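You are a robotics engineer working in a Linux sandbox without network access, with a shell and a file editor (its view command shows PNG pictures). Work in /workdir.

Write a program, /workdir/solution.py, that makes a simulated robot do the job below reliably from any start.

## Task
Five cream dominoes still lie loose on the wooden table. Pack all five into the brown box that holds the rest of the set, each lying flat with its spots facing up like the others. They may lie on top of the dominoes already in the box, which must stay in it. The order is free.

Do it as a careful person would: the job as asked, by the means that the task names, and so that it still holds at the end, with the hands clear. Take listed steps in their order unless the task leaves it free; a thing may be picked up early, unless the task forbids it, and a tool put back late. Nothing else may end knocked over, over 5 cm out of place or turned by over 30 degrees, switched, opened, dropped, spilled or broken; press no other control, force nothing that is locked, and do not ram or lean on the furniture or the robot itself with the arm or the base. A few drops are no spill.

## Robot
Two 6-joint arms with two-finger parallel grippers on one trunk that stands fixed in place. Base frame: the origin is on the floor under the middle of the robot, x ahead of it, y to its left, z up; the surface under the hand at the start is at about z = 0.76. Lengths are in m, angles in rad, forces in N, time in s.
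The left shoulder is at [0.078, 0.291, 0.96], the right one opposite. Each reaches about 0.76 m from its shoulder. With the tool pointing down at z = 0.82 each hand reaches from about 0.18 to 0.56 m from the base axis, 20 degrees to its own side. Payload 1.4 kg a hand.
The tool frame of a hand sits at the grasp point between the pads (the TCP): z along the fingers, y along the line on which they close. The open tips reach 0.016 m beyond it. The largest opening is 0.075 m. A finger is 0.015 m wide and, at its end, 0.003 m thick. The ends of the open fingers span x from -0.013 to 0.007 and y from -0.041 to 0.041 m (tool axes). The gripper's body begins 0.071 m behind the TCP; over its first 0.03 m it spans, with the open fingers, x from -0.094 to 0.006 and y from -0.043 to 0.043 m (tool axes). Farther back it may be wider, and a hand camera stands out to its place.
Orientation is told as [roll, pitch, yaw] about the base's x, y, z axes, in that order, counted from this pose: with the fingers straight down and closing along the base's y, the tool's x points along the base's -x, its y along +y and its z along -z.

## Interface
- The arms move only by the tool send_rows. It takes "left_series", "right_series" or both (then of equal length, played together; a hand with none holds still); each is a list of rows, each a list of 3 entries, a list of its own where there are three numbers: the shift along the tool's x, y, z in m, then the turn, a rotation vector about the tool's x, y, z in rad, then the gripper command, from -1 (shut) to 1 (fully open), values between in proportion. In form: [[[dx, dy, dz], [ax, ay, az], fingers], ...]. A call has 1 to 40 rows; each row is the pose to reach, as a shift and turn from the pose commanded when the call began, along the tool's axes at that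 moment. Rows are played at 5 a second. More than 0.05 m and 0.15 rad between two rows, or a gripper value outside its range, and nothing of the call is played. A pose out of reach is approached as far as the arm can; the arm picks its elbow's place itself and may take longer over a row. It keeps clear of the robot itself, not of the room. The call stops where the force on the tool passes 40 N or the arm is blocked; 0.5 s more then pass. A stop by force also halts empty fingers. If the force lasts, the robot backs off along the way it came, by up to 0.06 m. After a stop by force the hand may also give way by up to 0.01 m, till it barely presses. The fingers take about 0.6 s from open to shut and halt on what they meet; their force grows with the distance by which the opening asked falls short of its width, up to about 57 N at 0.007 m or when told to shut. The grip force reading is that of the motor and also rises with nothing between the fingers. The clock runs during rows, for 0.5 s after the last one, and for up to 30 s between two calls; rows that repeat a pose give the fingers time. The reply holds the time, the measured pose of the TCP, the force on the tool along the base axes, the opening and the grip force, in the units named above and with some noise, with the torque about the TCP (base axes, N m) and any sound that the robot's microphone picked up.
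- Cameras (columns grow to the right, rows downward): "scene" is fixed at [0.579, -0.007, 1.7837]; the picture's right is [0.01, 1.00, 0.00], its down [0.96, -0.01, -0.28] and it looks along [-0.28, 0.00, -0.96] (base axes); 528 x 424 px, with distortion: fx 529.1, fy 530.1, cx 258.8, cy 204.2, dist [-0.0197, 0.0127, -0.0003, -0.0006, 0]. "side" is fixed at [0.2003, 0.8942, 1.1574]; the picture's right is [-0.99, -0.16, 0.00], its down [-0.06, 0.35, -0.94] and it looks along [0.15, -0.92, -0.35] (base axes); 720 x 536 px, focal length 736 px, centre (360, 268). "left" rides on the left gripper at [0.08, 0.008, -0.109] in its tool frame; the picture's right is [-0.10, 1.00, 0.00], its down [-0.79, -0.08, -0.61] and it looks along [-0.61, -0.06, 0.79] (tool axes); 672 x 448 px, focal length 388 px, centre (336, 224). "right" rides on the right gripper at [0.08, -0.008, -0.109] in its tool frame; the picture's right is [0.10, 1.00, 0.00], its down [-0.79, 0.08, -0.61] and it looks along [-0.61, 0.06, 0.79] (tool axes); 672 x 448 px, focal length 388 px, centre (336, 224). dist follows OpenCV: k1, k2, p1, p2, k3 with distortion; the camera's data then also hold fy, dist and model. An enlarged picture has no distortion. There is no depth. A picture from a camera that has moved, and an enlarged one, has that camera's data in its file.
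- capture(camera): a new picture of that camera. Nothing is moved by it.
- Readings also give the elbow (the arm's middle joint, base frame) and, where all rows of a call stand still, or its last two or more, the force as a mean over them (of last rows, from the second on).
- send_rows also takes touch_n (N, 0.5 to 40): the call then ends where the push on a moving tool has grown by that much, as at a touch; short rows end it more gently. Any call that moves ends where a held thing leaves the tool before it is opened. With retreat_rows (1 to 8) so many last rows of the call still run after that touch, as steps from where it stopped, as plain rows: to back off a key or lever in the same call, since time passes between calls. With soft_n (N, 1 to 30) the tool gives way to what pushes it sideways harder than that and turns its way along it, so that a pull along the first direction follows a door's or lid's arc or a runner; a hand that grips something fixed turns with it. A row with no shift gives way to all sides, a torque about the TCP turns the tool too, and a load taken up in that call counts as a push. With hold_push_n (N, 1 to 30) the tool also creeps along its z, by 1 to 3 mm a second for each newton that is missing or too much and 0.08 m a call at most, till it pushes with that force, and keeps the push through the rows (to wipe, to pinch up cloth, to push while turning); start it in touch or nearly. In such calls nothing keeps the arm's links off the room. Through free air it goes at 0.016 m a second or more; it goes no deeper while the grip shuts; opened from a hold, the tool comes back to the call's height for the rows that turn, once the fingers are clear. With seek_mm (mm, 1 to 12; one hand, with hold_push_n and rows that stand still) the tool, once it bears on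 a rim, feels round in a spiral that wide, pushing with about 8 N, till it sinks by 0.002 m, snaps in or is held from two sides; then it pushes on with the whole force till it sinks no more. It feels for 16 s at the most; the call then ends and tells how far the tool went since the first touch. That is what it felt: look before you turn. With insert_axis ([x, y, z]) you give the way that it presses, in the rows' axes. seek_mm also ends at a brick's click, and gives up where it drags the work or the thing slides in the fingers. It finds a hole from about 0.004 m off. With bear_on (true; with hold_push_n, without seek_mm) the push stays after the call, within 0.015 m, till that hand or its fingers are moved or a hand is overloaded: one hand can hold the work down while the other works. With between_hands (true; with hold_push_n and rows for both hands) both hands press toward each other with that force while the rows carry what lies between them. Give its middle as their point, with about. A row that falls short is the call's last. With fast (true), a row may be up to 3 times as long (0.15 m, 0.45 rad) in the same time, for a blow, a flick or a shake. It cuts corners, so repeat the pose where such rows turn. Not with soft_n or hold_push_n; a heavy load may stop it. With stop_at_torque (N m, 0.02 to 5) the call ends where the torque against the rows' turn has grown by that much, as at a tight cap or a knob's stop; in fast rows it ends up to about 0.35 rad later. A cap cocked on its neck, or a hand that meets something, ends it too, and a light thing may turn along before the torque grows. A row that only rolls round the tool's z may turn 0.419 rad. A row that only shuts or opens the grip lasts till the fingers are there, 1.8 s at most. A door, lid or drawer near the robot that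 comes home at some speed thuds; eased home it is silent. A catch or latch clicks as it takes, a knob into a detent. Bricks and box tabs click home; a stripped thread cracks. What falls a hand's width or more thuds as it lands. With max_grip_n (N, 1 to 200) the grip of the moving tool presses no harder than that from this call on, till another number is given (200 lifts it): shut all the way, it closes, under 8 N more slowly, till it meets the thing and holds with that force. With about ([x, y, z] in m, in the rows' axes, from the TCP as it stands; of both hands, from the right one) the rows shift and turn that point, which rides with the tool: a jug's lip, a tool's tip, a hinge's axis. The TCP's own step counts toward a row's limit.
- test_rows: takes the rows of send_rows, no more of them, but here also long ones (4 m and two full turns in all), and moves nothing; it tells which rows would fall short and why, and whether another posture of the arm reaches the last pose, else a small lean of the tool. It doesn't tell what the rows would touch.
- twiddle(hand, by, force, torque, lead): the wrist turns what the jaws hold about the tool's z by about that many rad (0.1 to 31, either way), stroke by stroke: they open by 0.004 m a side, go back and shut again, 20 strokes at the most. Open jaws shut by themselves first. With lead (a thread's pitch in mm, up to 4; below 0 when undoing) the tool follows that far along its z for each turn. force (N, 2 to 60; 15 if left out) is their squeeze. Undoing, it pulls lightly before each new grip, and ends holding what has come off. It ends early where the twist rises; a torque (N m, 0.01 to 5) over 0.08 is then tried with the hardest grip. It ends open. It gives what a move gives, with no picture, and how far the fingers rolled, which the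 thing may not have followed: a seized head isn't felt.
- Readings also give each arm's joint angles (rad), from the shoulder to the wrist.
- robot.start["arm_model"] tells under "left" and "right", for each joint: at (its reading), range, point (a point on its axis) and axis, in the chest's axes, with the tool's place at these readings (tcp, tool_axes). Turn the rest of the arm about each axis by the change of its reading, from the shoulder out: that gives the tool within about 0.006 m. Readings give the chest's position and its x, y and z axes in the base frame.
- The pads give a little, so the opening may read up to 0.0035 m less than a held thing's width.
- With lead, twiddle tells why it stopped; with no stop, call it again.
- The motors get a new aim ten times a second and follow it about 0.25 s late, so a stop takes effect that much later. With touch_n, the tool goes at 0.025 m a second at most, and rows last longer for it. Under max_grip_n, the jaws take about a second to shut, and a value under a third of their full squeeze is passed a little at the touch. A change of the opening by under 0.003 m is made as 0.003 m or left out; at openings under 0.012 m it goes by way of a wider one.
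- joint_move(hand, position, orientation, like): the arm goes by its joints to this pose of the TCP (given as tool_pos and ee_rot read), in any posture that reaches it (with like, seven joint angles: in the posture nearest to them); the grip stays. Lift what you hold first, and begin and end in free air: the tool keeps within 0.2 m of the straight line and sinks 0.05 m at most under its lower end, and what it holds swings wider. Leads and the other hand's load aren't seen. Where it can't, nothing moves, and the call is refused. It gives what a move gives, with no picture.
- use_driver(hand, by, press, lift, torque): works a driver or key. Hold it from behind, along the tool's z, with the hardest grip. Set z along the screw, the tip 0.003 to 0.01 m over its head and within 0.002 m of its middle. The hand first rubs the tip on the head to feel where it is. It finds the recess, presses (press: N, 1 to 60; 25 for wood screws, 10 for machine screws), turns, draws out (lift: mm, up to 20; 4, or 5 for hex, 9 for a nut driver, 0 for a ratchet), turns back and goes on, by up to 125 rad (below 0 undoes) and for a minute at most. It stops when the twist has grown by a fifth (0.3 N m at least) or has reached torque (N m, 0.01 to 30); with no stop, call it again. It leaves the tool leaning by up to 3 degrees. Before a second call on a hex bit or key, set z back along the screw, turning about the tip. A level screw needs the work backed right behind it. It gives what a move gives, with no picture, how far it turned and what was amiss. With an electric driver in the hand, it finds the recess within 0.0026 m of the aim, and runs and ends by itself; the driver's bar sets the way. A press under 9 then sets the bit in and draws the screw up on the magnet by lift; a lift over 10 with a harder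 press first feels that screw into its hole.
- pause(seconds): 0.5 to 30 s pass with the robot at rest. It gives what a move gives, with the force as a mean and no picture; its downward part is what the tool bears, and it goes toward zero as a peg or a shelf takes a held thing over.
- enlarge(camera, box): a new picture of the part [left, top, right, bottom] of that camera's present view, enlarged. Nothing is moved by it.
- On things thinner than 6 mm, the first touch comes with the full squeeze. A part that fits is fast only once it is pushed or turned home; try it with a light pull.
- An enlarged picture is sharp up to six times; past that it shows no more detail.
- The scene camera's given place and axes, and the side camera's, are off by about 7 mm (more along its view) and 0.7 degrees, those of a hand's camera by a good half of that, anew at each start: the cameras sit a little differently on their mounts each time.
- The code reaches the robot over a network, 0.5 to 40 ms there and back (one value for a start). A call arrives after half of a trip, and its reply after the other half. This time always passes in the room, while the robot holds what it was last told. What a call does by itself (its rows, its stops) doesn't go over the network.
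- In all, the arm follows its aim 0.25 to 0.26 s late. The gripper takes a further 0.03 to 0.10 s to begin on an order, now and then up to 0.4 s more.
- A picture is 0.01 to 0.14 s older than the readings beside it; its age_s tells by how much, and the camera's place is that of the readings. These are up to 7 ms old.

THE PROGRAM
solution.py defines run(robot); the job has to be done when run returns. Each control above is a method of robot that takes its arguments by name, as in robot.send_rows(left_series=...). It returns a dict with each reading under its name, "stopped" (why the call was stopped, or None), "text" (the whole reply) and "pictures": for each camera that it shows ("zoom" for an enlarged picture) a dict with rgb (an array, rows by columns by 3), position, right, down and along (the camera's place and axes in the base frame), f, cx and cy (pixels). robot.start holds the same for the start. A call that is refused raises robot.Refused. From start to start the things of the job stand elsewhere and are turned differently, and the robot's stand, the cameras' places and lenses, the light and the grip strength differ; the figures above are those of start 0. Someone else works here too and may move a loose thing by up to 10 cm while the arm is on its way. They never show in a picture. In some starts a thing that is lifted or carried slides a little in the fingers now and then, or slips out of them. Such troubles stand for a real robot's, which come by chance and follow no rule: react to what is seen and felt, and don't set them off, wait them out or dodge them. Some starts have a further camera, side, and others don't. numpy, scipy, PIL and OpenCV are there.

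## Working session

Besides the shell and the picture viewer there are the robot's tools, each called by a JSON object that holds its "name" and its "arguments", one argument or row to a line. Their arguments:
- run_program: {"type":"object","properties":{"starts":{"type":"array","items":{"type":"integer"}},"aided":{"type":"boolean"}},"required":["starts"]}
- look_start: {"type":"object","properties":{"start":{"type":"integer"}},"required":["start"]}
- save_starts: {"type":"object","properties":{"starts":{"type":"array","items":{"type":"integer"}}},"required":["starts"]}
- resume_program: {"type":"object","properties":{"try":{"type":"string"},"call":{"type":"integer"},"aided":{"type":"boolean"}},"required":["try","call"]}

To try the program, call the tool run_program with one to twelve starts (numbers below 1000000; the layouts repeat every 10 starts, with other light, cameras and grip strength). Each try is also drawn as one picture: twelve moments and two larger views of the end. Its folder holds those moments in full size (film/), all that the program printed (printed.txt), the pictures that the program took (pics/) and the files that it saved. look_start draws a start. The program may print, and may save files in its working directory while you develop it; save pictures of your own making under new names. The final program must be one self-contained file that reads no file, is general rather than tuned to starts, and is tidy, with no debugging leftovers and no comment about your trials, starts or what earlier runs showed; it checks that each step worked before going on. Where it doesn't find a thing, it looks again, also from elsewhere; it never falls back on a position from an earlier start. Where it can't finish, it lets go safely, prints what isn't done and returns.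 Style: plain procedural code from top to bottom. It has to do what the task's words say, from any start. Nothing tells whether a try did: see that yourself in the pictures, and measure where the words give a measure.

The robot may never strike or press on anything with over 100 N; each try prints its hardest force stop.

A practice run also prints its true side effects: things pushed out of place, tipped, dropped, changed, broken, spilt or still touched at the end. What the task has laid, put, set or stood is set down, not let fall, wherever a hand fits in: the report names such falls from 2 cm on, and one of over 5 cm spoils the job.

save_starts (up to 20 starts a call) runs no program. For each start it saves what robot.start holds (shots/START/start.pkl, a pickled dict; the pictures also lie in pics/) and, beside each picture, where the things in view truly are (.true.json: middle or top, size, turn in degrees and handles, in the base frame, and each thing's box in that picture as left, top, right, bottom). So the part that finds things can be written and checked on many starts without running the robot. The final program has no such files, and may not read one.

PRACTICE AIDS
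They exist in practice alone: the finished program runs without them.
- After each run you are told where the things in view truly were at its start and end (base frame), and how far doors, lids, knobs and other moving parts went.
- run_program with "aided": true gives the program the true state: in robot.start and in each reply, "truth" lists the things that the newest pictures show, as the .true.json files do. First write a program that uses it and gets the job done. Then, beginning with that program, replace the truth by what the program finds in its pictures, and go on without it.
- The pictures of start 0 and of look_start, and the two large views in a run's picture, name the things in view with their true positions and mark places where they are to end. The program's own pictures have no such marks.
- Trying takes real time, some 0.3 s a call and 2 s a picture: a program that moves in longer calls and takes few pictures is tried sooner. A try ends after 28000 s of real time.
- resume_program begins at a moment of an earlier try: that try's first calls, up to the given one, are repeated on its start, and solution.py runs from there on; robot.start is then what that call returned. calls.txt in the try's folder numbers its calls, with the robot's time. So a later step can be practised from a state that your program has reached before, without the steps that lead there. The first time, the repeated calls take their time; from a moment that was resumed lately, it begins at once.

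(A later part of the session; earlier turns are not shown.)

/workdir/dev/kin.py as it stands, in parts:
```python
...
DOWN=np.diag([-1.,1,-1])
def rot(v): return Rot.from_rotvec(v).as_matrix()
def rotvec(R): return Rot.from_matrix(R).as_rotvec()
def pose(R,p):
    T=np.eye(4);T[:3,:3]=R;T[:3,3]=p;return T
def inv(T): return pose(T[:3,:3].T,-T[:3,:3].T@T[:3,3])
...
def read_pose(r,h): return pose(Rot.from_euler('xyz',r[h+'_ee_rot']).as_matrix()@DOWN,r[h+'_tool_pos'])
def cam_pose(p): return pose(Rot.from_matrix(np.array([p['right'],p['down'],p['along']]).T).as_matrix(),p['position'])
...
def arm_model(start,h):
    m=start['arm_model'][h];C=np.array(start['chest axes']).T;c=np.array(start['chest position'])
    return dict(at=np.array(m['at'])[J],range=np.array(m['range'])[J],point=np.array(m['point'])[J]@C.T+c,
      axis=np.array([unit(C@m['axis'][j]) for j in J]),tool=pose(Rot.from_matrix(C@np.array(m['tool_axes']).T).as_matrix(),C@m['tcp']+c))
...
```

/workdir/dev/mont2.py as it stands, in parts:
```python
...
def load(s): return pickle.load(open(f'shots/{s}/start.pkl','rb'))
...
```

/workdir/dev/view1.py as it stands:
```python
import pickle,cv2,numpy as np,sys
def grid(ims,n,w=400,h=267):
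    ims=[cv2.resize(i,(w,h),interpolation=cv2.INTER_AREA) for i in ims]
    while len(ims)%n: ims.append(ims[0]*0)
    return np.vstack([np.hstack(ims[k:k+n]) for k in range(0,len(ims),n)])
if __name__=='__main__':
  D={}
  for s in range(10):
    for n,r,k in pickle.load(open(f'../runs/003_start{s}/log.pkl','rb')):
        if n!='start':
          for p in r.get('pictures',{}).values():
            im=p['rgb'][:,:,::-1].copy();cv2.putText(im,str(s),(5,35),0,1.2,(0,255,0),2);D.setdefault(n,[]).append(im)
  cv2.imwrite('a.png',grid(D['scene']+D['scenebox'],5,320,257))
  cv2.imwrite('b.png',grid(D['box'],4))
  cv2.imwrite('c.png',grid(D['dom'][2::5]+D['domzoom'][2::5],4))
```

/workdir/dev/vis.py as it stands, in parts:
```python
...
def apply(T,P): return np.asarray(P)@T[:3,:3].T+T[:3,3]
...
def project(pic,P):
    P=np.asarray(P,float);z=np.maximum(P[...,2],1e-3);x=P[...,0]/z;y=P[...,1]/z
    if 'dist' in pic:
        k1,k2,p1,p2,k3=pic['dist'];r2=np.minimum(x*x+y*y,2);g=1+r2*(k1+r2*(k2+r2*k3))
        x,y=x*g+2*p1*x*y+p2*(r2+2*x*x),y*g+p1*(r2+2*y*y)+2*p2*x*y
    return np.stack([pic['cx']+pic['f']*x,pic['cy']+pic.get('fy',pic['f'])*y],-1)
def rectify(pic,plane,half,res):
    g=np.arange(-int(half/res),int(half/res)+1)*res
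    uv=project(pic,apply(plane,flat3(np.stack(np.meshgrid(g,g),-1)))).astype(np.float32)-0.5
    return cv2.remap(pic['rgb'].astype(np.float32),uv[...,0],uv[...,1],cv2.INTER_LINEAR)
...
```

```bash
cd /workdir; cat solution.py; cat shots/0/pics/*scene*.true.json | head -c 2500
```

```text
import numpy as np, pickle, json
from scipy.spatial.transform import Rotation as Rot
DOWN=np.diag([-1.,1,-1])
def rot(v): return Rot.from_rotvec(v).as_matrix()
def rotvec(R): return Rot.from_matrix(R).as_rotvec()
def pose(R,p):
    T=np.eye(4);T[:3,:3]=R;T[:3,3]=p;return T
def inv(T): return pose(T[:3,:3].T,-T[:3,:3].T@T[:3,3])
def unit(v): v=np.asarray(v,float);return v/np.linalg.norm(v)
def read_pose(r,h): return pose(Rot.from_euler('xyz',r[h+'_ee_rot']).as_matrix()@DOWN,r[h+'_tool_pos'])
def cam_pose(p): return pose(Rot.from_matrix(np.array([p['right'],p['down'],p['along']]).T).as_matrix(),p['position'])
J=[0,1,3,4,5,6]
def arm_model(start,h):
    m=start['arm_model'][h];C=np.array(start['chest axes']).T;c=np.array(start['chest position'])
    return dict(at=np.array(m['at'])[J],range=np.array(m['range'])[J],point=np.array(m['point'])[J]@C.T+c,
      axis=np.array([unit(C@m['axis'][j]) for j in J]),tool=pose(Rot.from_matrix(C@np.array(m['tool_axes']).T).as_matrix(),C@m['tcp']+c))
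def fk(m,q,jac=False):
    T=np.eye(4);ax=[];pt=[]
    for a,p,d in zip(m['axis'],m['point'],q-m['at']):
        ax.append(T[:3,:3]@a);pt.append(T[:3,:3]@p+T[:3,3])
        R=rot(a*d);T=T@pose(R,p-R@p)
    T=T@m['tool']
    if jac:
        ax=np.array(ax);pt=np.array(pt)
        return T,np.vstack([np.cross(ax,T[:3,3]-pt).T,ax.T])
    return T
def ik(m,T,q):
    q=np.array(q,float)
    for i in range(40):
        F,Jm=fk(m,q,True)
        e=np.r_[T[:3,3]-F[:3,3],rotvec(T[:3,:3]@F[:3,:3].T)]
        if np.abs(e).max()<1e-5: return q
        d=np.linalg.solve(Jm.T@Jm+1e-6*np.eye(6),Jm.T@e)
        q=np.clip(q+d*min(1,0.4/np.abs(d).max()),m['range'][:,0],m['range'][:,1])
    return None
def tool(yaw,pitch,p):
    return pose(rot([0,0,yaw])@rot([0,-pitch,0])@DOWN,p)
import cv2
from scipy import ndimage as ndi
from scipy.optimize import least_squares
from scipy.spatial import cKDTree
PITCH=0.00685
SITES=np.array([[h*0.0125+i*PITCH,j*PITCH] for h in (-1,1) for i in (-1,0,1) for j in (-1,0,1)])
BARE=np.array([[x,y] for x in (-.0232,-.016,-.009,-.0018,.0018,.009,.016,.0232) for y in (-.0106,-.0034,.0034,.0106)])
RES=0.0004
def apply(T,P): return np.asarray(P)@T[:3,:3].T+T[:3,3]
def flat3(P): P=np.asarray(P);return np.concatenate([P,np.zeros(P.shape[:-1]+(1,))],-1)
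def project(pic,P):
    P=np.asarray(P,float);z=np.maximum(P[...,2],1e-3);x=P[...,0]/z;y=P[...,1]/z
    if 'dist' in pic:
        k1,k2,p1,p2,k3=pic['dist'];r2=np.minimum(x*x+y*y,2);g=1+r2*(k1+r2*(k2+r2*k3))
        x,y=x*g+2*p1*x*y+p2*(r2+2*x*x),y*g+p1*(r2+2*y*y)+2*p2*x*y
    return np.stack([pic['cx']+pic['f']*x,pic['cy']+pic.get('fy',pic['f'])*y],-1)
def rectify(pic,plane,half,res):
    g=np.arange(-int(half/res),int(half/res)+1)*res
    uv=project(pic,apply(plane,flat3(np.stack(np.meshgrid(g,g),-1)))).astype(np.float32)-0.5
    return cv2.remap(pic['rgb'].astype(np.float32),uv[...,0],uv[...,1],cv2.INTER_LINEAR)
def sample(im,P,res=RES):
    c=(im.shape[0]-1)/2
    return ndi.map_coordinates(im,[P[...,1]/res+c,P[...,0]/res+c],order=1)
def find_spots(top):
    grey=top.mean(2);soft=np.log(cv2.GaussianBlur(grey,(0,0),1.3)+5)
    ring=np.array([[np.cos(a),np.sin(a)] for a in np.arange(16)*np.pi/8])*0.0035
    rim=np.min([np.roll(soft,np.round(d/RES).astype(int),(0,1)) for d in ring],0)
    depth=cv2.GaussianBlur(rim-soft,(0,0),1.0)
    redness=cv2.GaussianBlur((top[...,0]-top[...,1])/(top[...,0]+top[...,1]+1),(0,0),1.5)
    v,u=np.nonzero((depth>0.02)&(depth==cv2.dilate(depth,np.ones((11,11))))&(rim>np.log(55)))
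    P=(np.stack([u,v],1)-(len(top)-1)/2)*RES
    P=P[sample(redness,P[:,None]+ring).mean(1)<0.085]
    g=np.arange(-8,9)*RES;disc=np.stack(np.meshgrid(g,g),-1).reshape(-1,2);disc=disc[np.hypot(*disc.T)<0.0033]
    core=np.hypot(*disc.T)<0.0014
    fit=np.c_[np.ones(len(disc)),disc]@np.linalg.pinv(np.c_[np.ones(16),ring])
    for _ in range(4):
        ground=sample(grey,P[:,None]+ring)@fit.T
        dark=1-sample(grey,P[:,None]+disc)/np.maximum(ground,1)
        contrast=np.maximum(dark[:,core].mean(1),1e-3)
        w=np.clip((dark/contrast[:,None]-0.25)*2,0,1)+1e-6
        P=P+w@disc/w.sum(1)[:,None]
    radius=np.sqrt(w.sum(1)/np.pi)*RES
    spread=np.sqrt(2*(w@(disc**2).sum(1))/w.sum(1))
    ok=(radius>0.0016)&(radius<0.0031)&(spread<1.1*radius)&(contrast>0.025)
    return P[ok],contrast[ok]
def find_faces(top):
    P,contrast=find_spots(top)
    if len(P)<2: return []
    blue=cv2.GaussianBlur(top[...,1:].mean(2),(0,0),1.0)
    tree=cKDTree(P);found=[];S=np.c_[SITES,np.ones(18)];B=np.c_[BARE,np.ones(len(BARE))]
    for i,j in tree.query_pairs(0.0235):
        d=(P[j]-P[i])/(2*PITCH*np.sqrt(2))
        if np.hypot(*d)<0.8: continue
        mid=(P[i]+P[j])/2
        for k in range(4):
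            e=complex(*d)*np.exp(1j*np.pi*(k/2+0.25));ex,ey=np.array([e.real,e.imag]),np.array([-e.imag,e.real])
            A0=A=np.array([ex,ey,mid+0.0125*ex])
            for tol in (0.0022,0.0022,0.001):
                gap,near=tree.query(S@A);hit=gap<tol
                if hit.sum()<2: break
                A=A0+np.linalg.solve(S[hit].T@S[hit]+np.diag([4e-6,4e-6,0]),S[hit].T@(P[near[hit]]-S[hit]@A0))
            else:
                local=(P-A[2])@np.linalg.inv(A[:2])
                inside=(np.abs(local)<[0.024,0.0115]).all(1)
                stray=contrast[inside].sum()-contrast[near[hit]].sum()
                face=sample(blue,B@A);level=np.percentile(face,75)+1
                stain=np.clip(0.88-face/level,0,0.4).sum()
                sv=np.linalg.svd(A[:2],compute_uv=False)
                if stray<0.5*np.median(contrast[near[hit]]) and stain<2.5 and sv[0]<1.25*sv[1]:
                    found.append((hit.sum()-3*stain,stain,hit,near[hit],A))
    faces=[];used=set()
    for score,stain,hit,ids,A in sorted(found,key=lambda f:-f[0]):
        if score>1.5 and not used&set(ids) and (hit.sum()>=5 or np.median(contrast[ids])>0.2):
            used|=set(ids);faces.append(dict(hit=hit,spots=P[ids],centre=A[2],yaw=np.arctan2(A[0,1]-A[1,0],A[0,0]+A[1,1]),stain=stain,scale=np.sqrt(np.linalg.det(A[:2])),contrast=np.median(contrast[ids])))
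    return faces
def look(pic,plane,half):
    top=rectify(pic,plane,half,RES);F=find_faces(top)
    for f in F:
        f['uv']=project(pic,apply(plane,flat3(f['spots'])));f['xyz']=flat3(SITES[f['hit']])
        f['pose']=plane@pose(rot([0,0,f['yaw']]),[*f['centre'],0]);f['pose'][:3,3]/=f['scale']
    return F,top
def fit_pose(pic,f,sig=0.1):
    T0=f['pose']
    def mk(x): return T0@pose(rot(x[:3]),x[3:]*0.1)
    r=least_squares(lambda x:np.r_[(project(pic,apply(mk(x),f['xyz']))-f['uv']).ravel()/0.2,x[:2]/sig],np.zeros(6),method='lm')
    return mk(r.x),np.sqrt(np.mean(r.fun[:-2]**2))*0.2
def draw(top,F):
    im=np.clip(top,0,255).astype(np.uint8)[:,:,::-1].copy();c=(len(im)-1)/2
    for f in F:
        R=rot([0,0,f['yaw']])[:2,:2]*f['scale']
        q=(np.array([[-1,-1],[1,-1],[1,1],[-1,1]])*[.025,.0125])@R.T+f['centre']
        cv2.polylines(im,[np.round(q/RES+c).astype(np.int32)],True,(0,255,0),2)
        for p in f['spots']: cv2.circle(im,tuple(np.round(p/RES+c).astype(int)),3,(0,0,255),-1)
    return im
LOG=[]
def wrap(a): return (a+np.pi)%(2*np.pi)-np.pi
def run(robot):
    st=robot.start;rng=np.random.default_rng(1)
    M={h:arm_model(st,h) for h in ('left','right')}
    truth={t['name']:t for t in st['truth']};last={}
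    def keep(name,r,**k):
        for t in r.get('truth') or []: truth[t['name']]=t
        if 'left_tool_pos' in r: last.update(r)
        LOG.append((name,r,k)); return r
    keep('start',st)
    def jm(h,T,name='jm'):
        e=Rot.from_matrix(T[:3,:3]@DOWN).as_euler('xyz')
        try: return keep(name,robot.joint_move(hand=h,position=T[:3,3].tolist(),orientation=e.tolist()),h=h,T=T)
        except robot.Refused as x: print('refused',name,h,x)
    def line(h,A,B,g=1,**kw):
        D=inv(A)@B;v=rotvec(D[:3,:3]);n=int(max(np.linalg.norm(D[:3,3])/0.02,np.linalg.norm(v)/0.1))+1
        rows=[[(D[:3,3]*k/n).tolist(),(v*k/n).tolist(),g] for k in list(range(1,n+1))+[n]]
        r=keep('line',robot.send_rows(**{h+'_series':rows},**kw),h=h,T=B)
        if r['stopped']: print(r['text'][:400])
        return r
    def park(h):
        s=1 if h=='left' else -1
        jm(h,tool(s*1.2,0,[0.14,s*0.51,1.0]))
    def see(h,t,name):
        p=keep(name,robot.capture(camera=h),h=h,t=t)['pictures'][h];t=truth[t['name']]
        D=pose(rot([0,0,np.radians(t['yaw'])]),[*t['centre'][:2],0.77]);C=cam_pose(p)
        F,top=look(p,inv(C)@D,0.08);F=[f for f in F if np.hypot(*f['centre'])<0.05]
        if F: return C@fit_pose(p,F[0])[0]
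    park('left');park('right');keep('scene',robot.capture(camera='scene'))
    loose=[t for t in truth.values() if 'centre' in t and t['centre'][2]<0.766]
    import time
    h='left';t=truth['six three domino'];m=M[h]
    qa=np.array([0.34,0.99,0.6,1.32,1.34,-0.83]);qb=np.array([0.37,0.78,1.12,0.85,1.57,0])
    def series(n,dt):
        for k in range(n):
            keep('ser',robot.capture(camera=h),h=h,t=t,dt=dt);time.sleep(dt)
        keep('pause',robot.pause(seconds=3))
    jm(h,fk(m,qa));series(30,0.1)
    def smooth(a,b,n):
        s=np.arange(1,n+1)/n;s=s**3*(10-15*s+6*s*s);A=inv(fk(m,a));rows=[]
        for x in s:
            D=A@fk(m,a+(b-a)*x);rows.append([D[:3,3].tolist(),rotvec(D[:3,:3]).tolist(),1])
        keep('line',robot.send_rows(left_series=rows),h=h)
    smooth(qa,qb,15);series(12,0.2)
    smooth(qb,qa,30);series(12,0.2)
    pickle.dump(LOG,open('log.pkl','wb'))
{"time_s": 0.0, "things": [{"name": "double nine domino", "centre": [0.292, -0.307, 0.765], "size": [0.05, 0.025, 0.01], "yaw": -77.0, "tilt": 0, "foot_top_z": [0.76, 0.77], "box": [97, 196, 124, 213]}, {"name": "domino box", "top": [0.369, 0.031, 0.764], "size": [0.292, 0.162], "yaw": -80.0}, {"name": "nine six domino", "centre": [0.521, -0.163, 0.765], "size": [0.05, 0.025, 0.01], "yaw": -122.0, "tilt": 0, "foot_top_z": [0.76, 0.77], "box": [162, 308, 191, 333]}, {"name": "six three domino", "centre": [0.536, 0.132, 0.765], "size": [0.05, 0.025, 0.01], "yaw": 149.0, "tilt": 0, "foot_top_z": [0.76, 0.77], "box": [320, 314, 343, 343]}, {"name": "eight three domino", "centre": [0.413, 0.37, 0.765], "size": [0.05, 0.025, 0.01], "yaw": -47.0, "tilt": 0, "foot_top_z": [0.76, 0.77], "box": [438, 251, 464, 278]}, {"name": "eight one domino", "centre": [0.351, 0.235, 0.765], "size": [0.05, 0.025,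 0.01], "yaw": 89.0, "tilt": 0, "foot_top_z": [0.76, 0.77], "box": [367, 227, 394, 240]}, {"name": "nine seven domino", "centre": [0.337, -0.084, 0.779], "size": [0.05, 0.025, 0.01], "yaw": -80.0, "tilt": 0, "foot_top_z": [0.774, 0.784], "box": [223, 216, 233, 231]}, {"name": "nine four domino", "centre": [0.371, -0.078, 0.779], "size": [0.05, 0.025, 0.01], "yaw": -80.0, "tilt": 0, "foot_top_z": [0.774, 0.784], "box": [209, 233, 235, 250]}, {"name": "double seven domino", "centre": [0.337, -0.084, 0.769], "size": [0.05, 0.025, 0.01], "yaw": -80.0, "tilt": 0, "foot_top_z": [0.764, 0.774]}, {"name": "seven two domino", "centre": [0.328, -0.031, 0.779], "size": [0.05, 0.025, 0.01], "yaw": -80.0, "tilt": 0, "foot_top_z": [0.774, 0.784], "box": [233, 212, 260, 229]}, {"name": "eight six domino", "centre": [0.37, -0.079, 0.769], "size": [0.05, 0.025, 0.01], "yaw": -80.0, "tilt": 0, "foot_top_z": [0.764, 0.774], "box": [210, 246, 235, 251]}, {"name": "six five domino", "centre": [0.362, -0.025, 0.779], "size": [0.05, 0.025, 0.01], "yaw": -80.0, "tilt": 0, "foot_top_z": [0.774, 0.784], "box": [236, 229, 263, 245]}, {"name": "nine eight domino", "centre": [0.328, -0.03, 0.769], "size": [0.05, 0.025, 0.01], "yaw": -80.0, "tilt": 0, "foot_top_z": [0.764, 0.774], "box": [235, 214, 260, 230]}, {"name": "eight blank domino", "centre": [0.404, -0.072, 0.769], "size": [0.05, 0.025, 0.01], "yaw": -80.0, "tilt": 0, "foot_top_z": [0.764, 0.774], "box": [212, 251, 239, 268]}, {"name": "nine five domino", "centre": [0.361, -0.025, 0.769], "size": [0.05, 0.025, 0.01], "yaw": -80.0, "tilt": 0, 
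```

View /workdir/start0/pics/000_scene.png

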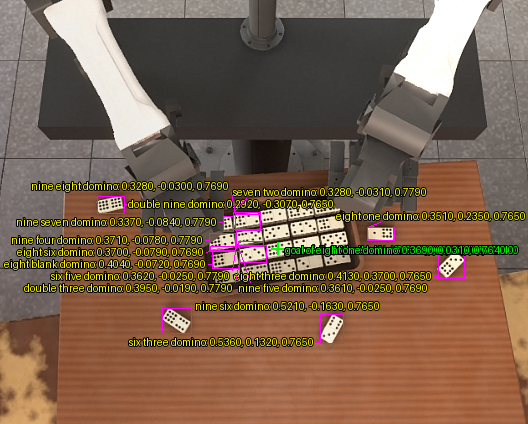

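View /workdir/dev/b.png

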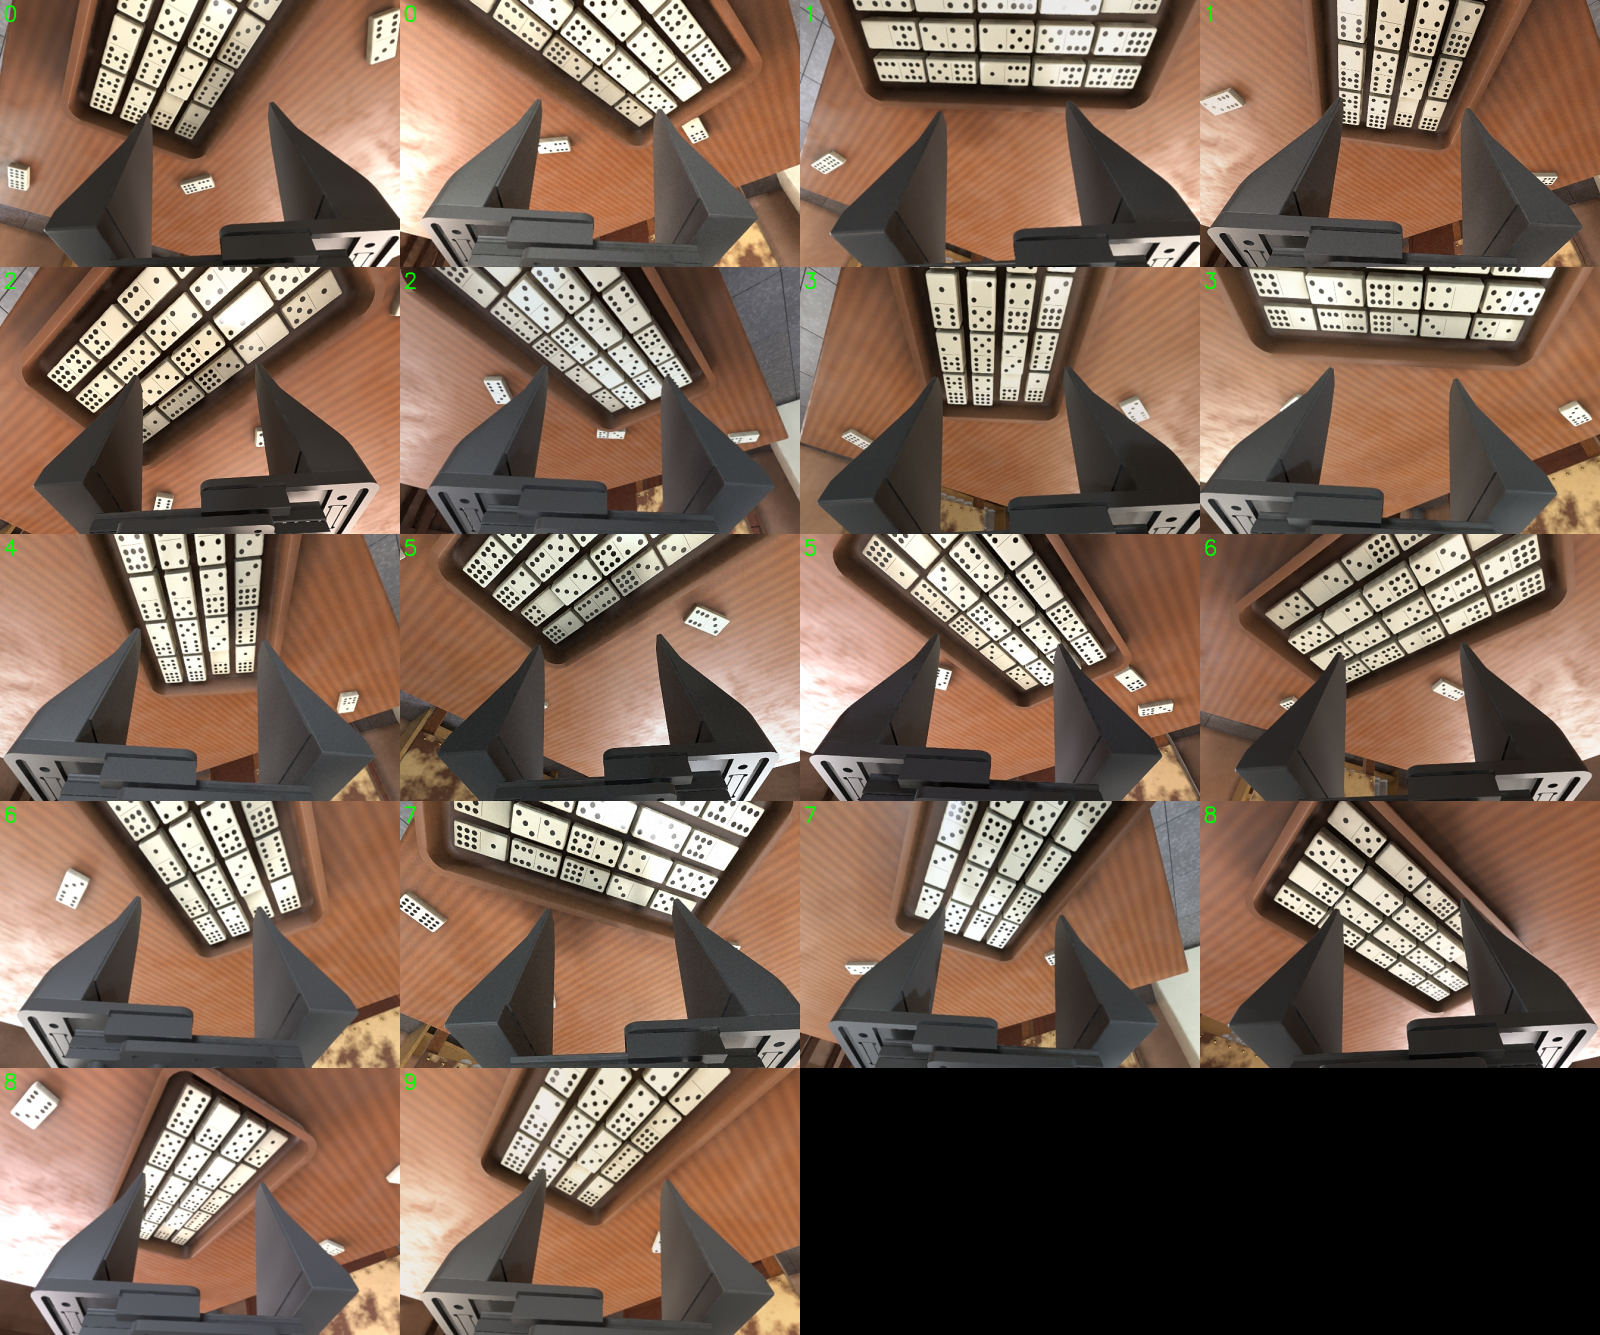

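```bash
cd /workdir/dev; cat > t9.py <<'E'
from kin import *
np.set_printoptions(precision=4,suppress=True,linewidth=170)
st=pickle.load(open('../shots/0/start.pkl','rb'))
for h in('left','right'):
    m=arm_model(st,h)
    for k in m: print(h,k);print(m[k])
    # zero configuration
    q=np.zeros(6);T=np.eye(4)
    for a,p,d in zip(m['axis'],m['point'],q-m['at']):
        print('zero',T[:3,:3]@a,T[:3,:3]@p+T[:3,3]);R=rot(a*d);T=T@pose(R,p-R@p)
    print(T@m['tool'])
import glob
for s in range(10):
    t=json.load(open(glob.glob(f'../shots/{s}/pics/*scene*.true.json')[0]))['things']
    b=[x for x in t if x['name']=='domino box'][0]
    print(s,'box',b['top'][:2],b['yaw'],[(x['centre'][:2],x['yaw']) for x in t if 'centre' in x and x['centre'][2]<0.766])
E
python3 t9.py
```

```text
left at
[0.4651 0.1433 1.5471 1.447  1.5787 0.4639]
left range
[[-2.5831  3.0194]
 [-1.5359  2.0595]
 [ 0.0349  3.0543]
 [-1.5359  1.5359]
 [ 0.0349  3.1067]
 [-2.0595  2.0595]]
left point
[[0.0599 0.3001 0.9191]
 [0.0778 0.2911 0.96  ]
 [0.1114 0.2742 1.2213]
 [0.3352 0.162  1.2516]
 [0.3708 0.1441 1.1778]
 [0.3358 0.162  1.1423]]
left axis
[[ 0.      0.     -1.    ]
 [ 0.4483  0.8939  0.    ]
 [ 0.4483  0.8939  0.    ]
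 [ 0.4483  0.8939  0.    ]
 [ 0.8939 -0.4483  0.0041]
 [-0.0072 -0.0051  1.    ]]
left tool
[[-1.      0.0009  0.0072  0.2927]
 [ 0.0009  1.      0.0051  0.1628]
 [-0.0072  0.0051 -1.      1.011 ]
 [ 0.      0.      0.      1.    ]]
zero [ 0.  0. -1.] [0.0599 0.3001 0.9191]
zero [-0.0003  1.      0.    ] [0.0799 0.3001 0.96  ]
zero [-0.0003  1.     -0.    ] [0.0798 0.3001 1.224 ]
zero [-0.0003  1.     -0.    ] [0.0199 0.3001 1.469 ]
zero [-1.     -0.0003  0.0001] [-0.0197  0.3001  1.543 ]
zero [-0.0003  1.      0.0001] [0.0198 0.2647 1.543 ]
[[ 1.      0.0001  0.0003  0.0639]
 [ 0.0003 -0.0001 -1.      0.1338]
 [-0.0001  1.     -0.0001  1.543 ]
 [ 0.      0.      0.      1.    ]]
right at
[0.5512 0.2887 1.6045 1.2423 1.5757 0.5487]
right range
[[-2.5831  3.0194]
 [-1.5359  2.0595]
 [ 0.0349  3.0543]
 [-1.5359  1.5359]
 [ 0.0349  3.1067]
 [-2.0595  2.0595]]
right point
[[ 0.0601 -0.2999  0.9191]
 [ 0.0771 -0.2894  0.96  ]
 [ 0.1412 -0.2499  1.2131]
 [ 0.3552 -0.1183  1.1924]
 [ 0.3893 -0.0973  1.1186]
 [ 0.3559 -0.1181  1.0831]]
right axis
[[ 0.      0.      1.    ]
 [-0.524   0.8517  0.    ]
 [-0.524   0.8517  0.    ]
 [-0.524   0.8517  0.    ]
 [-0.8517 -0.524  -0.0061]
 [ 0.0077 -0.001  -1.    ]]
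right tool
[[-1.     -0.0028  0.0077  0.3129]
 [-0.0029  1.     -0.001  -0.1183]
 [-0.0077 -0.0011 -1.      0.9517]
 [ 0.      0.      0.      1.    ]]
zero [0. 0. 1.] [ 0.0601 -0.2999  0.9191]
zero [-0.0004  1.      0.    ] [ 0.0801 -0.2998  0.96  ]
zero [-0.0004  1.      0.    ] [ 0.0802 -0.2998  1.224 ]
zero [-0.0004  1.     -0.    ] [ 0.0202 -0.2999  1.469 ]
zero [ 1.      0.0004 -0.    ] [-0.0194 -0.2999  1.543 ]
zero [-0.0004  1.      0.    ] [ 0.0201 -0.2647  1.543 ]
[[ 1.      0.     -0.0004  0.0641]
 [ 0.0004  0.      1.     -0.1336]
 [ 0.     -1.      0.      1.5429]
 [ 0.      0.      0.      1.    ]]
0 box [0.369, 0.031] -80.0 [([0.292, -0.307], -77.0), ([0.521, -0.163], -122.0), ([0.536, 0.132], 149.0), ([0.413, 0.37], -47.0), ([0.351, 0.235], 89.0)]
1 box [0.348, 0.048] 41.0 [([0.286, -0.291], 75.0), ([0.413, -0.304], 108.0), ([0.6, -0.02], 161.0), ([0.41, 0.404], -59.0), ([0.331, 0.393], 144.0)]
2 box [0.404, 0.083] -88.0 [([0.321, -0.281], 63.0), ([0.582, -0.114], -51.0), ([0.573, 0.089], -125.0), ([0.504, 0.277], -40.0), ([0.314, 0.431], -23.0)]
3 box [0.404, -0.019] -51.0 [([0.383, -0.364], 163.0), ([0.476, -0.345], -17.0), ([0.656, -0.008], -8.0), ([0.374, 0.312], 92.0), ([0.289, 0.297], 8.0)]
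4 box [0.415, 0.048] 57.0 [([0.417, -0.194], -116.0), ([0.563, -0.281], 25.0), ([0.65, -0.131], 174.0), ([0.453, 0.317], 119.0), ([0.352, 0.371], -113.0)]
5 box [0.41, 0.077] -89.0 [([0.28, -0.122], -124.0), ([0.555, -0.192], 91.0), ([0.563, 0.115], -150.0), ([0.33, 0.392], -17.0), ([0.338, 0.292], 98.0)]
6 box [0.432, -0.024] 73.0 [([0.272, -0.285], -104.0), ([0.438, -0.285], 158.0), ([0.598, -0.09], 7.0), ([0.49, 0.248], 10.0), ([0.269, 0.323], 11.0)]
7 box [0.351, 0.069] -148.0 [([0.289, -0.164], -3.0), ([0.496, -0.177], 54.0), ([0.593, 0.097], 131.0), ([0.367, 0.274], -2.0), ([0.384, 0.366], 155.0)]
8 box [0.547, 0.048] 14.0 [([0.314, -0.221], -28.0), ([0.398, -0.294], -164.0), ([0.568, -0.142], 169.0), ([0.478, 0.363], 102.0), ([0.322, 0.254], 124.0)]
9 box [0.386, 0.016] 11.0 [([0.336, -0.395], 156.0), ([0.328, -0.303], 6.0), ([0.532, -0.18], -67.0), ([0.519, 0.2], -136.0), ([0.24, 0.226], -122.0)]
```

```bash
cd /workdir/dev; cat > t10.py <<'E'
from kin import *
import math,glob
np.set_printoptions(precision=4,suppress=True,linewidth=170)
def fk2(base,q):
    az,q2,q3,q4,ps,ch=q;phi=q2+q3+q4-math.pi;B=0.2402
    r=0.02+0.264*math.sin(q2)+0.2522*math.sin(q2+q3-B)-0.074*math.sin(phi)
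    z=0.264*math.cos(q2)+0.2522*math.cos(q2+q3-B)-0.074*math.cos(phi)
    R=rot([0,0,az])@rot([0,phi,0])@rot([ps,0,0])@rot([0,0,ch])@DOWN
    return pose(R,base+[r*math.cos(az),r*math.sin(az),z]+R@[0.044,0,0.1664])
E=[]
for s in range(20):
    st=pickle.load(open(f'../shots/{s}/start.pkl','rb'))
    L=[r for n,r,k in pickle.load(open(f'../runs/003_start{s}/log.pkl','rb'))] if s<10 else [st]
    for h,sg in(('left',1),('right',-1)):
        m=arm_model(st,h);base=np.r_[m['point'][0][:2],m['point'][1][2]]
        if s%5==0: print(s,h,base,st['chest position'],st['chest axes'][0])
        for r in L:
            if 'left_tool_pos' not in r: continue
            j=np.array(r[h+'_joint angles'])[J];q=np.array([-sg*j[0],j[1],j[2],j[3],sg*(j[4]-math.pi/2),sg*j[5]])
            D=inv(fk2(base,q))@read_pose(r,h);E.append(np.r_[D[:3,3],rotvec(D[:3,:3])]*1000)
E=np.array(E);print(len(E),E.mean(0),E.std(0),np.abs(E).max(0))
print(L[0].keys());print({k:v for k,v in st['pictures']['scene'].items() if k!='rgb'})
L=pickle.load(open(f'../runs/003_start1/log.pkl','rb'))
print([r for n,r,k in L if n=='line'][0]['text'][:900])
for n,r,k in L:
    if n=='scenebox': print({k:(v if k!='rgb' else v.shape) for k,v in r['pictures']['zoom'].items()})
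E
python3 t10.py; python3 t4.py | tail -24
```

```text
0 left [0.0599 0.3001 0.96  ] [-0.0, 0.0001, 0.96] [1.0, 0.0004, 0.0]
0 right [ 0.0601 -0.2999  0.96  ] [-0.0, 0.0001, 0.96] [1.0, 0.0004, 0.0]
5 left [0.06 0.3  0.96] [0.0, 0.0, 0.96] [1.0, 0.0, 0.0]
5 right [ 0.06 -0.3   0.96] [0.0, 0.0, 0.96] [1.0, 0.0, 0.0]
10 left [0.0597 0.2998 0.96  ] [-0.0002, -0.0002, 0.96] [1.0, 0.0004, 0.0]
10 right [ 0.0599 -0.3002  0.96  ] [-0.0002, -0.0002, 0.96] [1.0, 0.0004, 0.0]
15 left [0.0599 0.2999 0.9601] [0.0, -0.0001, 0.9601] [1.0, 0.0004, 0.0]
15 right [ 0.0601 -0.3001  0.9601] [0.0, -0.0001, 0.9601] [1.0, 0.0004, 0.0]
456 [-0.0651 -0.0318 -0.1393 -0.0345 -0.3192  0.0086] [0.2756 0.2718 0.2425 0.768  1.049  1.027 ] [0.8282 0.8183 0.8505 2.8639 3.4331 3.0475]
dict_keys(['stopped', 'text', 'time', 'left_tool_pos', 'left_ee_rot', 'left_ft_force', 'left_ft_torque', 'left_grip_width', 'left_finger_force', 'left_joint angles', 'left_elbow', 'right_tool_pos', 'right_ee_rot', 'right_ft_force', 'right_ft_torque', 'right_grip_width', 'right_finger_force', 'right_joint angles', 'right_elbow', 'chest position', 'chest axes', 'pictures', 'arm_model'])
{'position': array([ 0.2347, -0.345 ,  1.7778]), 'right': array([ 0.9892, -0.1468,  0.    ]), 'down': array([-0.1404, -0.9455, -0.2937]), 'along': array([ 0.0431,  0.2905, -0.9559]), 'f': 463.2, 'cx': 258.8, 'cy': 204.2, 'fy': 464.1, 'dist': array([-0.0197,  0.0127, -0.0003, -0.0006,  0.    ]), 'model': 'radial', 'age_s': 0.113}
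time: 8.6
left_tool_pos: [0.4072, 0.4034, 0.8306]
left_ee_rot: [0.002, 0.003, -1.026]
left_ft_force: [-4.0, -1.5, -0.1]
left_ft_torque: [0.04, 0.04, 0.06]
left_grip_width: 0.0751
left_finger_force: 0.0
left_joint angles: [-0.173, 0.527, 0.0, 1.768, 0.846, 1.574, -1.201]
left_elbow: [0.2099, 0.326, 1.188]
right_tool_pos: [0.1403, -0.5119, 0.9993]
right_ee_rot: [-0.006, -0.003, -1.204]
right_ft_force: [1.2, -1.1, 1.0]
right_ft_torque: [-0.03, 0.04, -0.02]
right_grip_width: 0.0751
right_finger_force: 0.1
right_joint angles: [-1.206, -0.007, 0.0, 1.756, 1.389, 1.576, 0.0]
right_elbow: [0.0661, -0.317, 1.224]
left joints allow a turn about the tool's z of: [0.698, -3.491]
chest position: [-0.0002, -0.0001, 0.9601]
chest axes: [[1.0, 0.0, 0.0], [0.0, 1.0, 0.0], [0.0, 0.0, 1.0]]
{'position': array([0.596 , 0.1279, 1.8051]), 'right': array([-0.3118,  0.9501,  0.    ]), 'down': array([ 0.9035,  0.2965, -0.3093]), 'along': array([-0.2939, -0.0965, -0.951 ]), 'f': 1192.3, 'cx': 264.5, 'cy': 130.8, 'age_s': 0.043, 'rgb': (425, 528, 3)}
[[-0.0982, -0.7872, -0.6089, 0.0797], [0.9952, -0.0774, -0.0604, 0.0078], [0.0005, -0.6119, 0.791, -0.1102], [0.0, 0.0, 0.0, 1.0]]
0 left 2 [ 5.7  5.3 11.2] sd [0.  0.  0.1]
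[[0.0969, -0.7869, -0.6095, 0.0805], [0.9953, 0.0764, 0.0595, -0.0081], [-0.0003, -0.6124, 0.7906, -0.1095], [0.0, 0.0, 0.0, 1.0]]
0 right 2 [13.6  1.7  8.2] sd [7.6 2.5 9.5]
1 left 1 [8.5 2.7 8.4] sd [0. 0. 0.]
1 right 2 [10.9  1.9 11.7] sd [0.1 0.  0.1]
2 left 2 [ 7.2 -2.  16.2] sd [0. 0. 0.]
2 right 2 [ 7.5  4.1 16.5] sd [0.2 0.1 0.4]
3 left 4 [11.   1.7  6.4] sd [0.  0.  0.2]
3 right 3 [ 7.  -4.4 13.4] sd [0.1 0.1 0.1]
4 left 2 [ 9.1 -3.1 12.1] sd [0. 0. 0.]
4 right 3 [10.6  0.2 13.5] sd [0.2 0.  0.3]
5 left 3 [ 5.9 -0.6 15.8] sd [0.1 0.2 0.1]
5 right 2 [ 6.6 -0.9 14.8] sd [0.1 0.1 0.3]
6 left 2 [ 2.8  0.3 10.9] sd [0. 0. 0.]
6 right 3 [ 7.8 -0.8 19. ] sd [0.3 0.2 0.7]
7 left 2 [18.3  3.7 -0.4] sd [ 9.2  3.8 11.5]
7 right 2 [ 2.   1.7 18.4] sd [0.  0.1 0.1]
8 left 1 [10.5  1.3 11.7] sd [0. 0. 0.]
8 right 4 [ 1.   1.9 18. ] sd [5.3 1.8 7.8]
9 left 1 [ 6.2  8.8 14. ] sd [0. 0. 0.]
9 right 4 [ 6.8  2.9 14.2] sd [6.  3.1 7.3]
left 13 [ 7.1  1.8 13.5] [ 7.9  3.5 11.3]
right 12 [ 7.3  1.1 14.7] [3.6 2.3 3.3]
```

```bash
cd /workdir/dev; cat > t11.py <<'E'
from vis import *
from view1 import grid
ims=[]
for s in range(10):
    L=pickle.load(open(f'../runs/003_start{s}/log.pkl','rb'))
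    p=[r for n,r,k in L if n=='scene'][0]['pictures']['scene']
    top=rectify(p,inv(cam_pose(p))@pose(np.eye(3),[0.45,0,0.77]),0.7,0.002)[:,175:560].transpose(1,0,2)
    ims.append(np.clip(top,0,255).astype(np.uint8)[:,:,::-1])
cv2.imwrite('a.png',grid(ims,3,526,289))
E
python3 t11.py
```

```text
(no output)
```

View /workdir/dev/a.png

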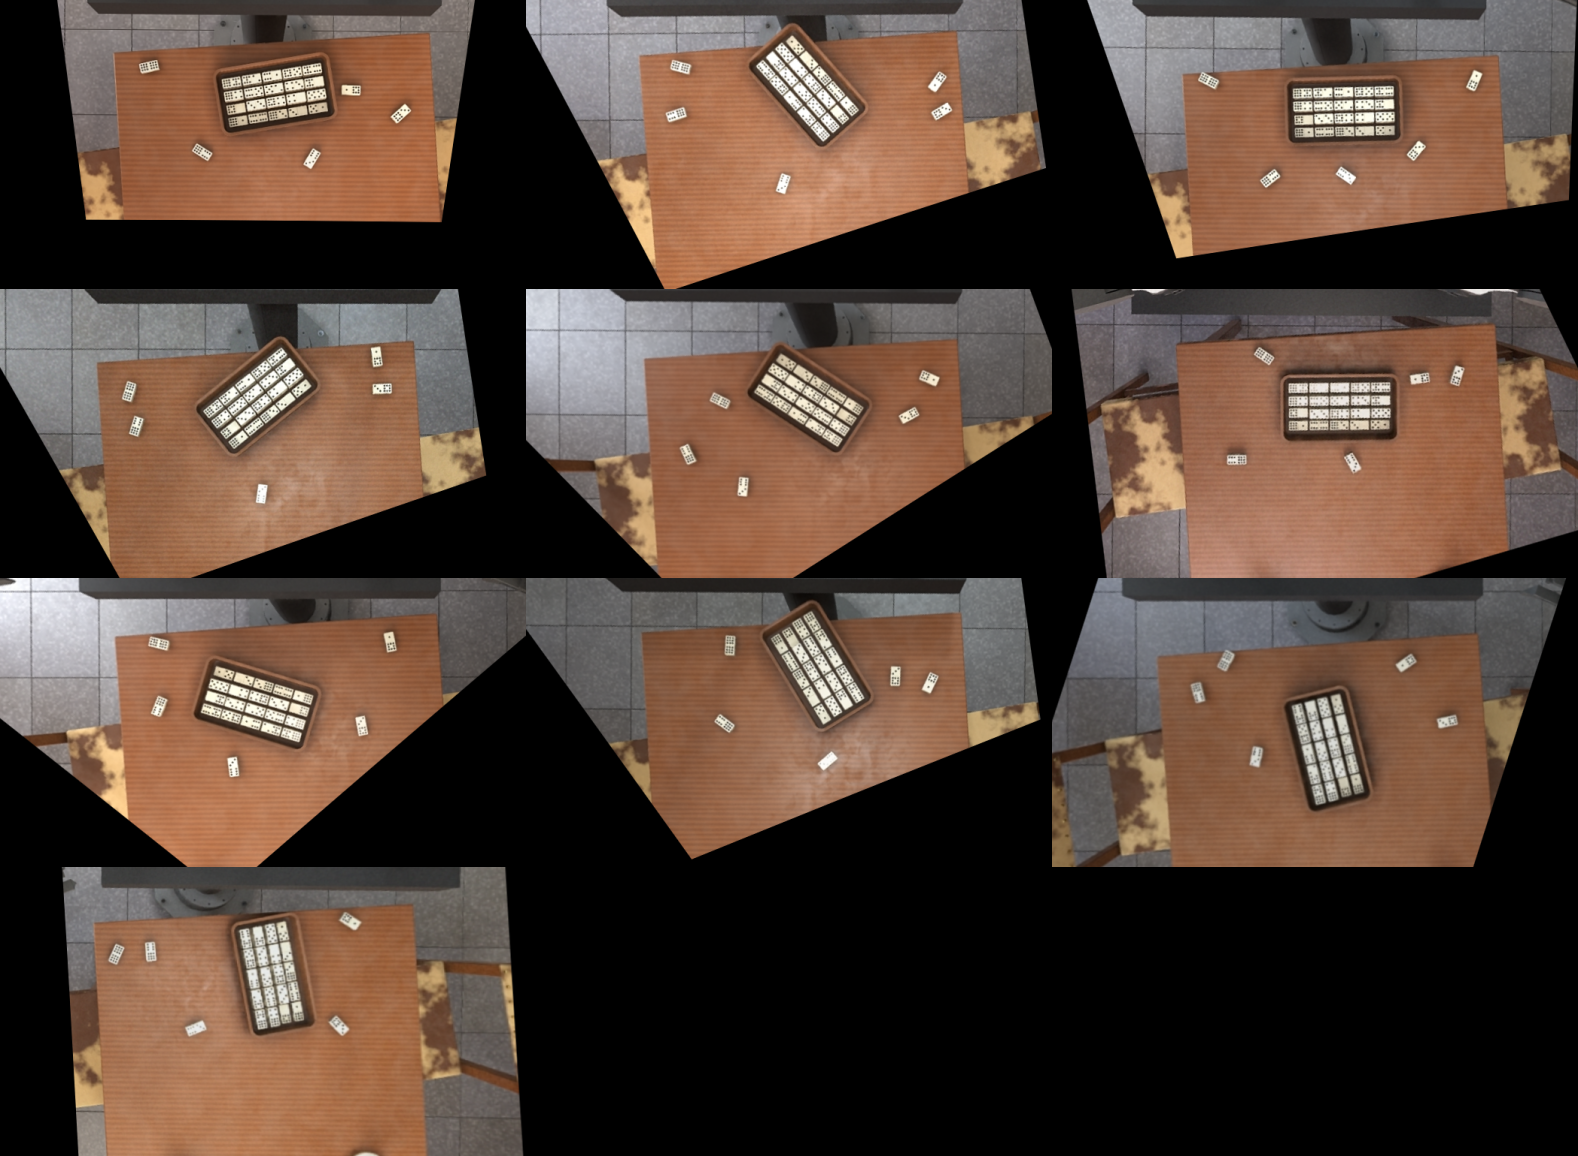

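```bash
cd /workdir/dev; cat > t12.py <<'E'
from vis import *
from view1 import grid
np.set_printoptions(precision=1,suppress=True,linewidth=170)
def apex(warm,u,v):
    win=warm[v-40:v+60,u-50:u+51]
    lo,hi=np.percentile(win[-25:],10),np.percentile(win,70)
    lab,n=ndi.label(win<(lo+hi)/2)
    ids=lab[-1][lab[-1]>0]
    if not len(ids) or hi<lo+25: return None
    m=lab==np.bincount(ids).argmax();w=m.sum(1);top=np.argmax(w>=3)
    if not 3<=top<75 or not 6<=w[top+6]<=18 or not 14<=w[top+22]<=40 or (np.diff(w[top+2:top+23])<-2).any(): return None
    xs=np.nonzero(m[top+2:top+7])[1].mean()
    col=win[top-3:top+4,int(round(xs))-1:int(round(xs))+2].mean(1)
    if col[0]<0.25*lo+0.75*hi-10: return None
    return u-50+xs+0.5,v-40+top-3+np.clip((col-col[-1])/(col[0]-col[-1]),0,1).sum()
ims=[]
for s in range(10):
    st=pickle.load(open(f'../shots/{s}/start.pkl','rb'))
    L=pickle.load(open(f'../runs/003_start{s}/log.pkl','rb'))
    for h in('left','right'):
        mount=inv(read_pose(st,h))@cam_pose(st['pictures'][h])
        pics=[st['pictures'][h]]+[r['pictures'][h] for n,r,k in L if n in('dom','box') and k['h']==h]
        out=[];warm=-255
        for k,p in enumerate(pics):
            rgb=cv2.GaussianBlur(p['rgb'].astype(np.float32),(0,0),0.7);w1=rgb[...,0]-rgb[...,2];warm=np.maximum(warm,np.minimum(w1,np.percentile(w1[:300],60)))
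            UV=[project(p,apply(inv(mount),[0.0065,side*0.039,0.0145])).astype(int) for side in(-1,1)]
            for w in (warm,):
              t=[apex(w,*uv) for uv in UV]
              if k==2:
                for u,v in UV: ims.append(np.clip(w[v-40:v+60,u-50:u+51]*2+40,0,255).astype(np.uint8))
              if None in t: out.append('-');continue
              ray=np.c_[(np.array(t)-[p['cx'],p['cy']])/p['f'],[1,1]]@mount[:3,:3].T
              ab=np.linalg.lstsq(np.c_[-ray[0],ray[1]],[0,0.0781,0],rcond=None)[0]
              out.append(str(((ray*ab[:,None]).mean(0)+mount[:3,3])*1000))
        print(s,h,*out)
cv2.imwrite('a.png',grid(ims,10,140,140))
E
python3 t12.py
```

```text
0 left [ 5.9  5.1 10.3] [ 5.8  5.3 10.7] [ 5.5  5.3 11.3] [ 5.5  5.3 11.2] [ 5.5  5.3 11.2]
0 right - - [ 5.8 -0.8 17.5] [ 5.9 -0.8 17.4]
1 left - [8.4 2.7 8.3] [8.3 2.7 8.5] [8.3 2.7 8.5]
1 right [10.9  1.9 11.7] [11.   1.9 11.5] [10.9  2.  11.6] [10.8  1.9 11.7] [10.8  1.9 11.8]
2 left - [ 5.  -1.1 19.8] [ 7.2 -2.  16. ] [ 7.1 -2.1 16.3] [ 7.2 -2.1 16.2]
2 right - - - -
3 left [11.3  1.5  5.8] - [11.3  1.7  6.6] [10.8  1.6  6.7] [10.8  1.6  6.7]
3 right - [ 6.9 -4.3 13.1] [ 6.9 -4.4 13.2] [ 6.9 -4.4 13.2]
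4 left - [ 9.  -3.2 12. ] [ 9.  -3.2 12. ]
4 right - - [10.9  0.1 12.9] [10.8  0.1 12.8] [10.9  0.1 13.1]
5 left - [ 5.5 -0.4 16.4] [ 5.5 -0.5 16.3] [ 5.8 -0.6 15.9] [ 5.8 -0.6 15.9]
5 right - - [ 6.3 -1.1 15.1] [ 6.4 -1.2 15.1]
6 left - - [ 2.7  0.1 11. ] [ 2.7  0.1 11. ]
6 right - [ 8.3 -0.5 17.6] [ 8.4 -0.4 17.4] [ 7.6 -0.8 19.1] [ 7.5 -0.9 19.2]
7 left - [ 9.1  7.5 11. ] [ 9.   7.5 11. ] [ 9.   7.5 11. ] [ 9.1  7.5 11. ]
7 right - [ 2.2  1.5 17.8] [ 2.1  1.5 17.9] [ 2.   1.6 18.1]
8 left - - [10.1  1.3 12.5] [10.1  1.3 12.3]
8 right - [ 1.1  1.7 17.9] [ 0.9  1.7 18.1] [ 1.   1.7 18.1] [ 1.1  1.7 18. ]
9 left - [ 5.7  8.4 15.1] [ 5.8  8.3 15.1]
9 right [ 6.9  2.8 13.9] [ 6.9  2.8 14. ] [ 6.9  2.8 13.9] [ 6.9  2.8 13.9] [ 6.8  2.8 14.2]
```

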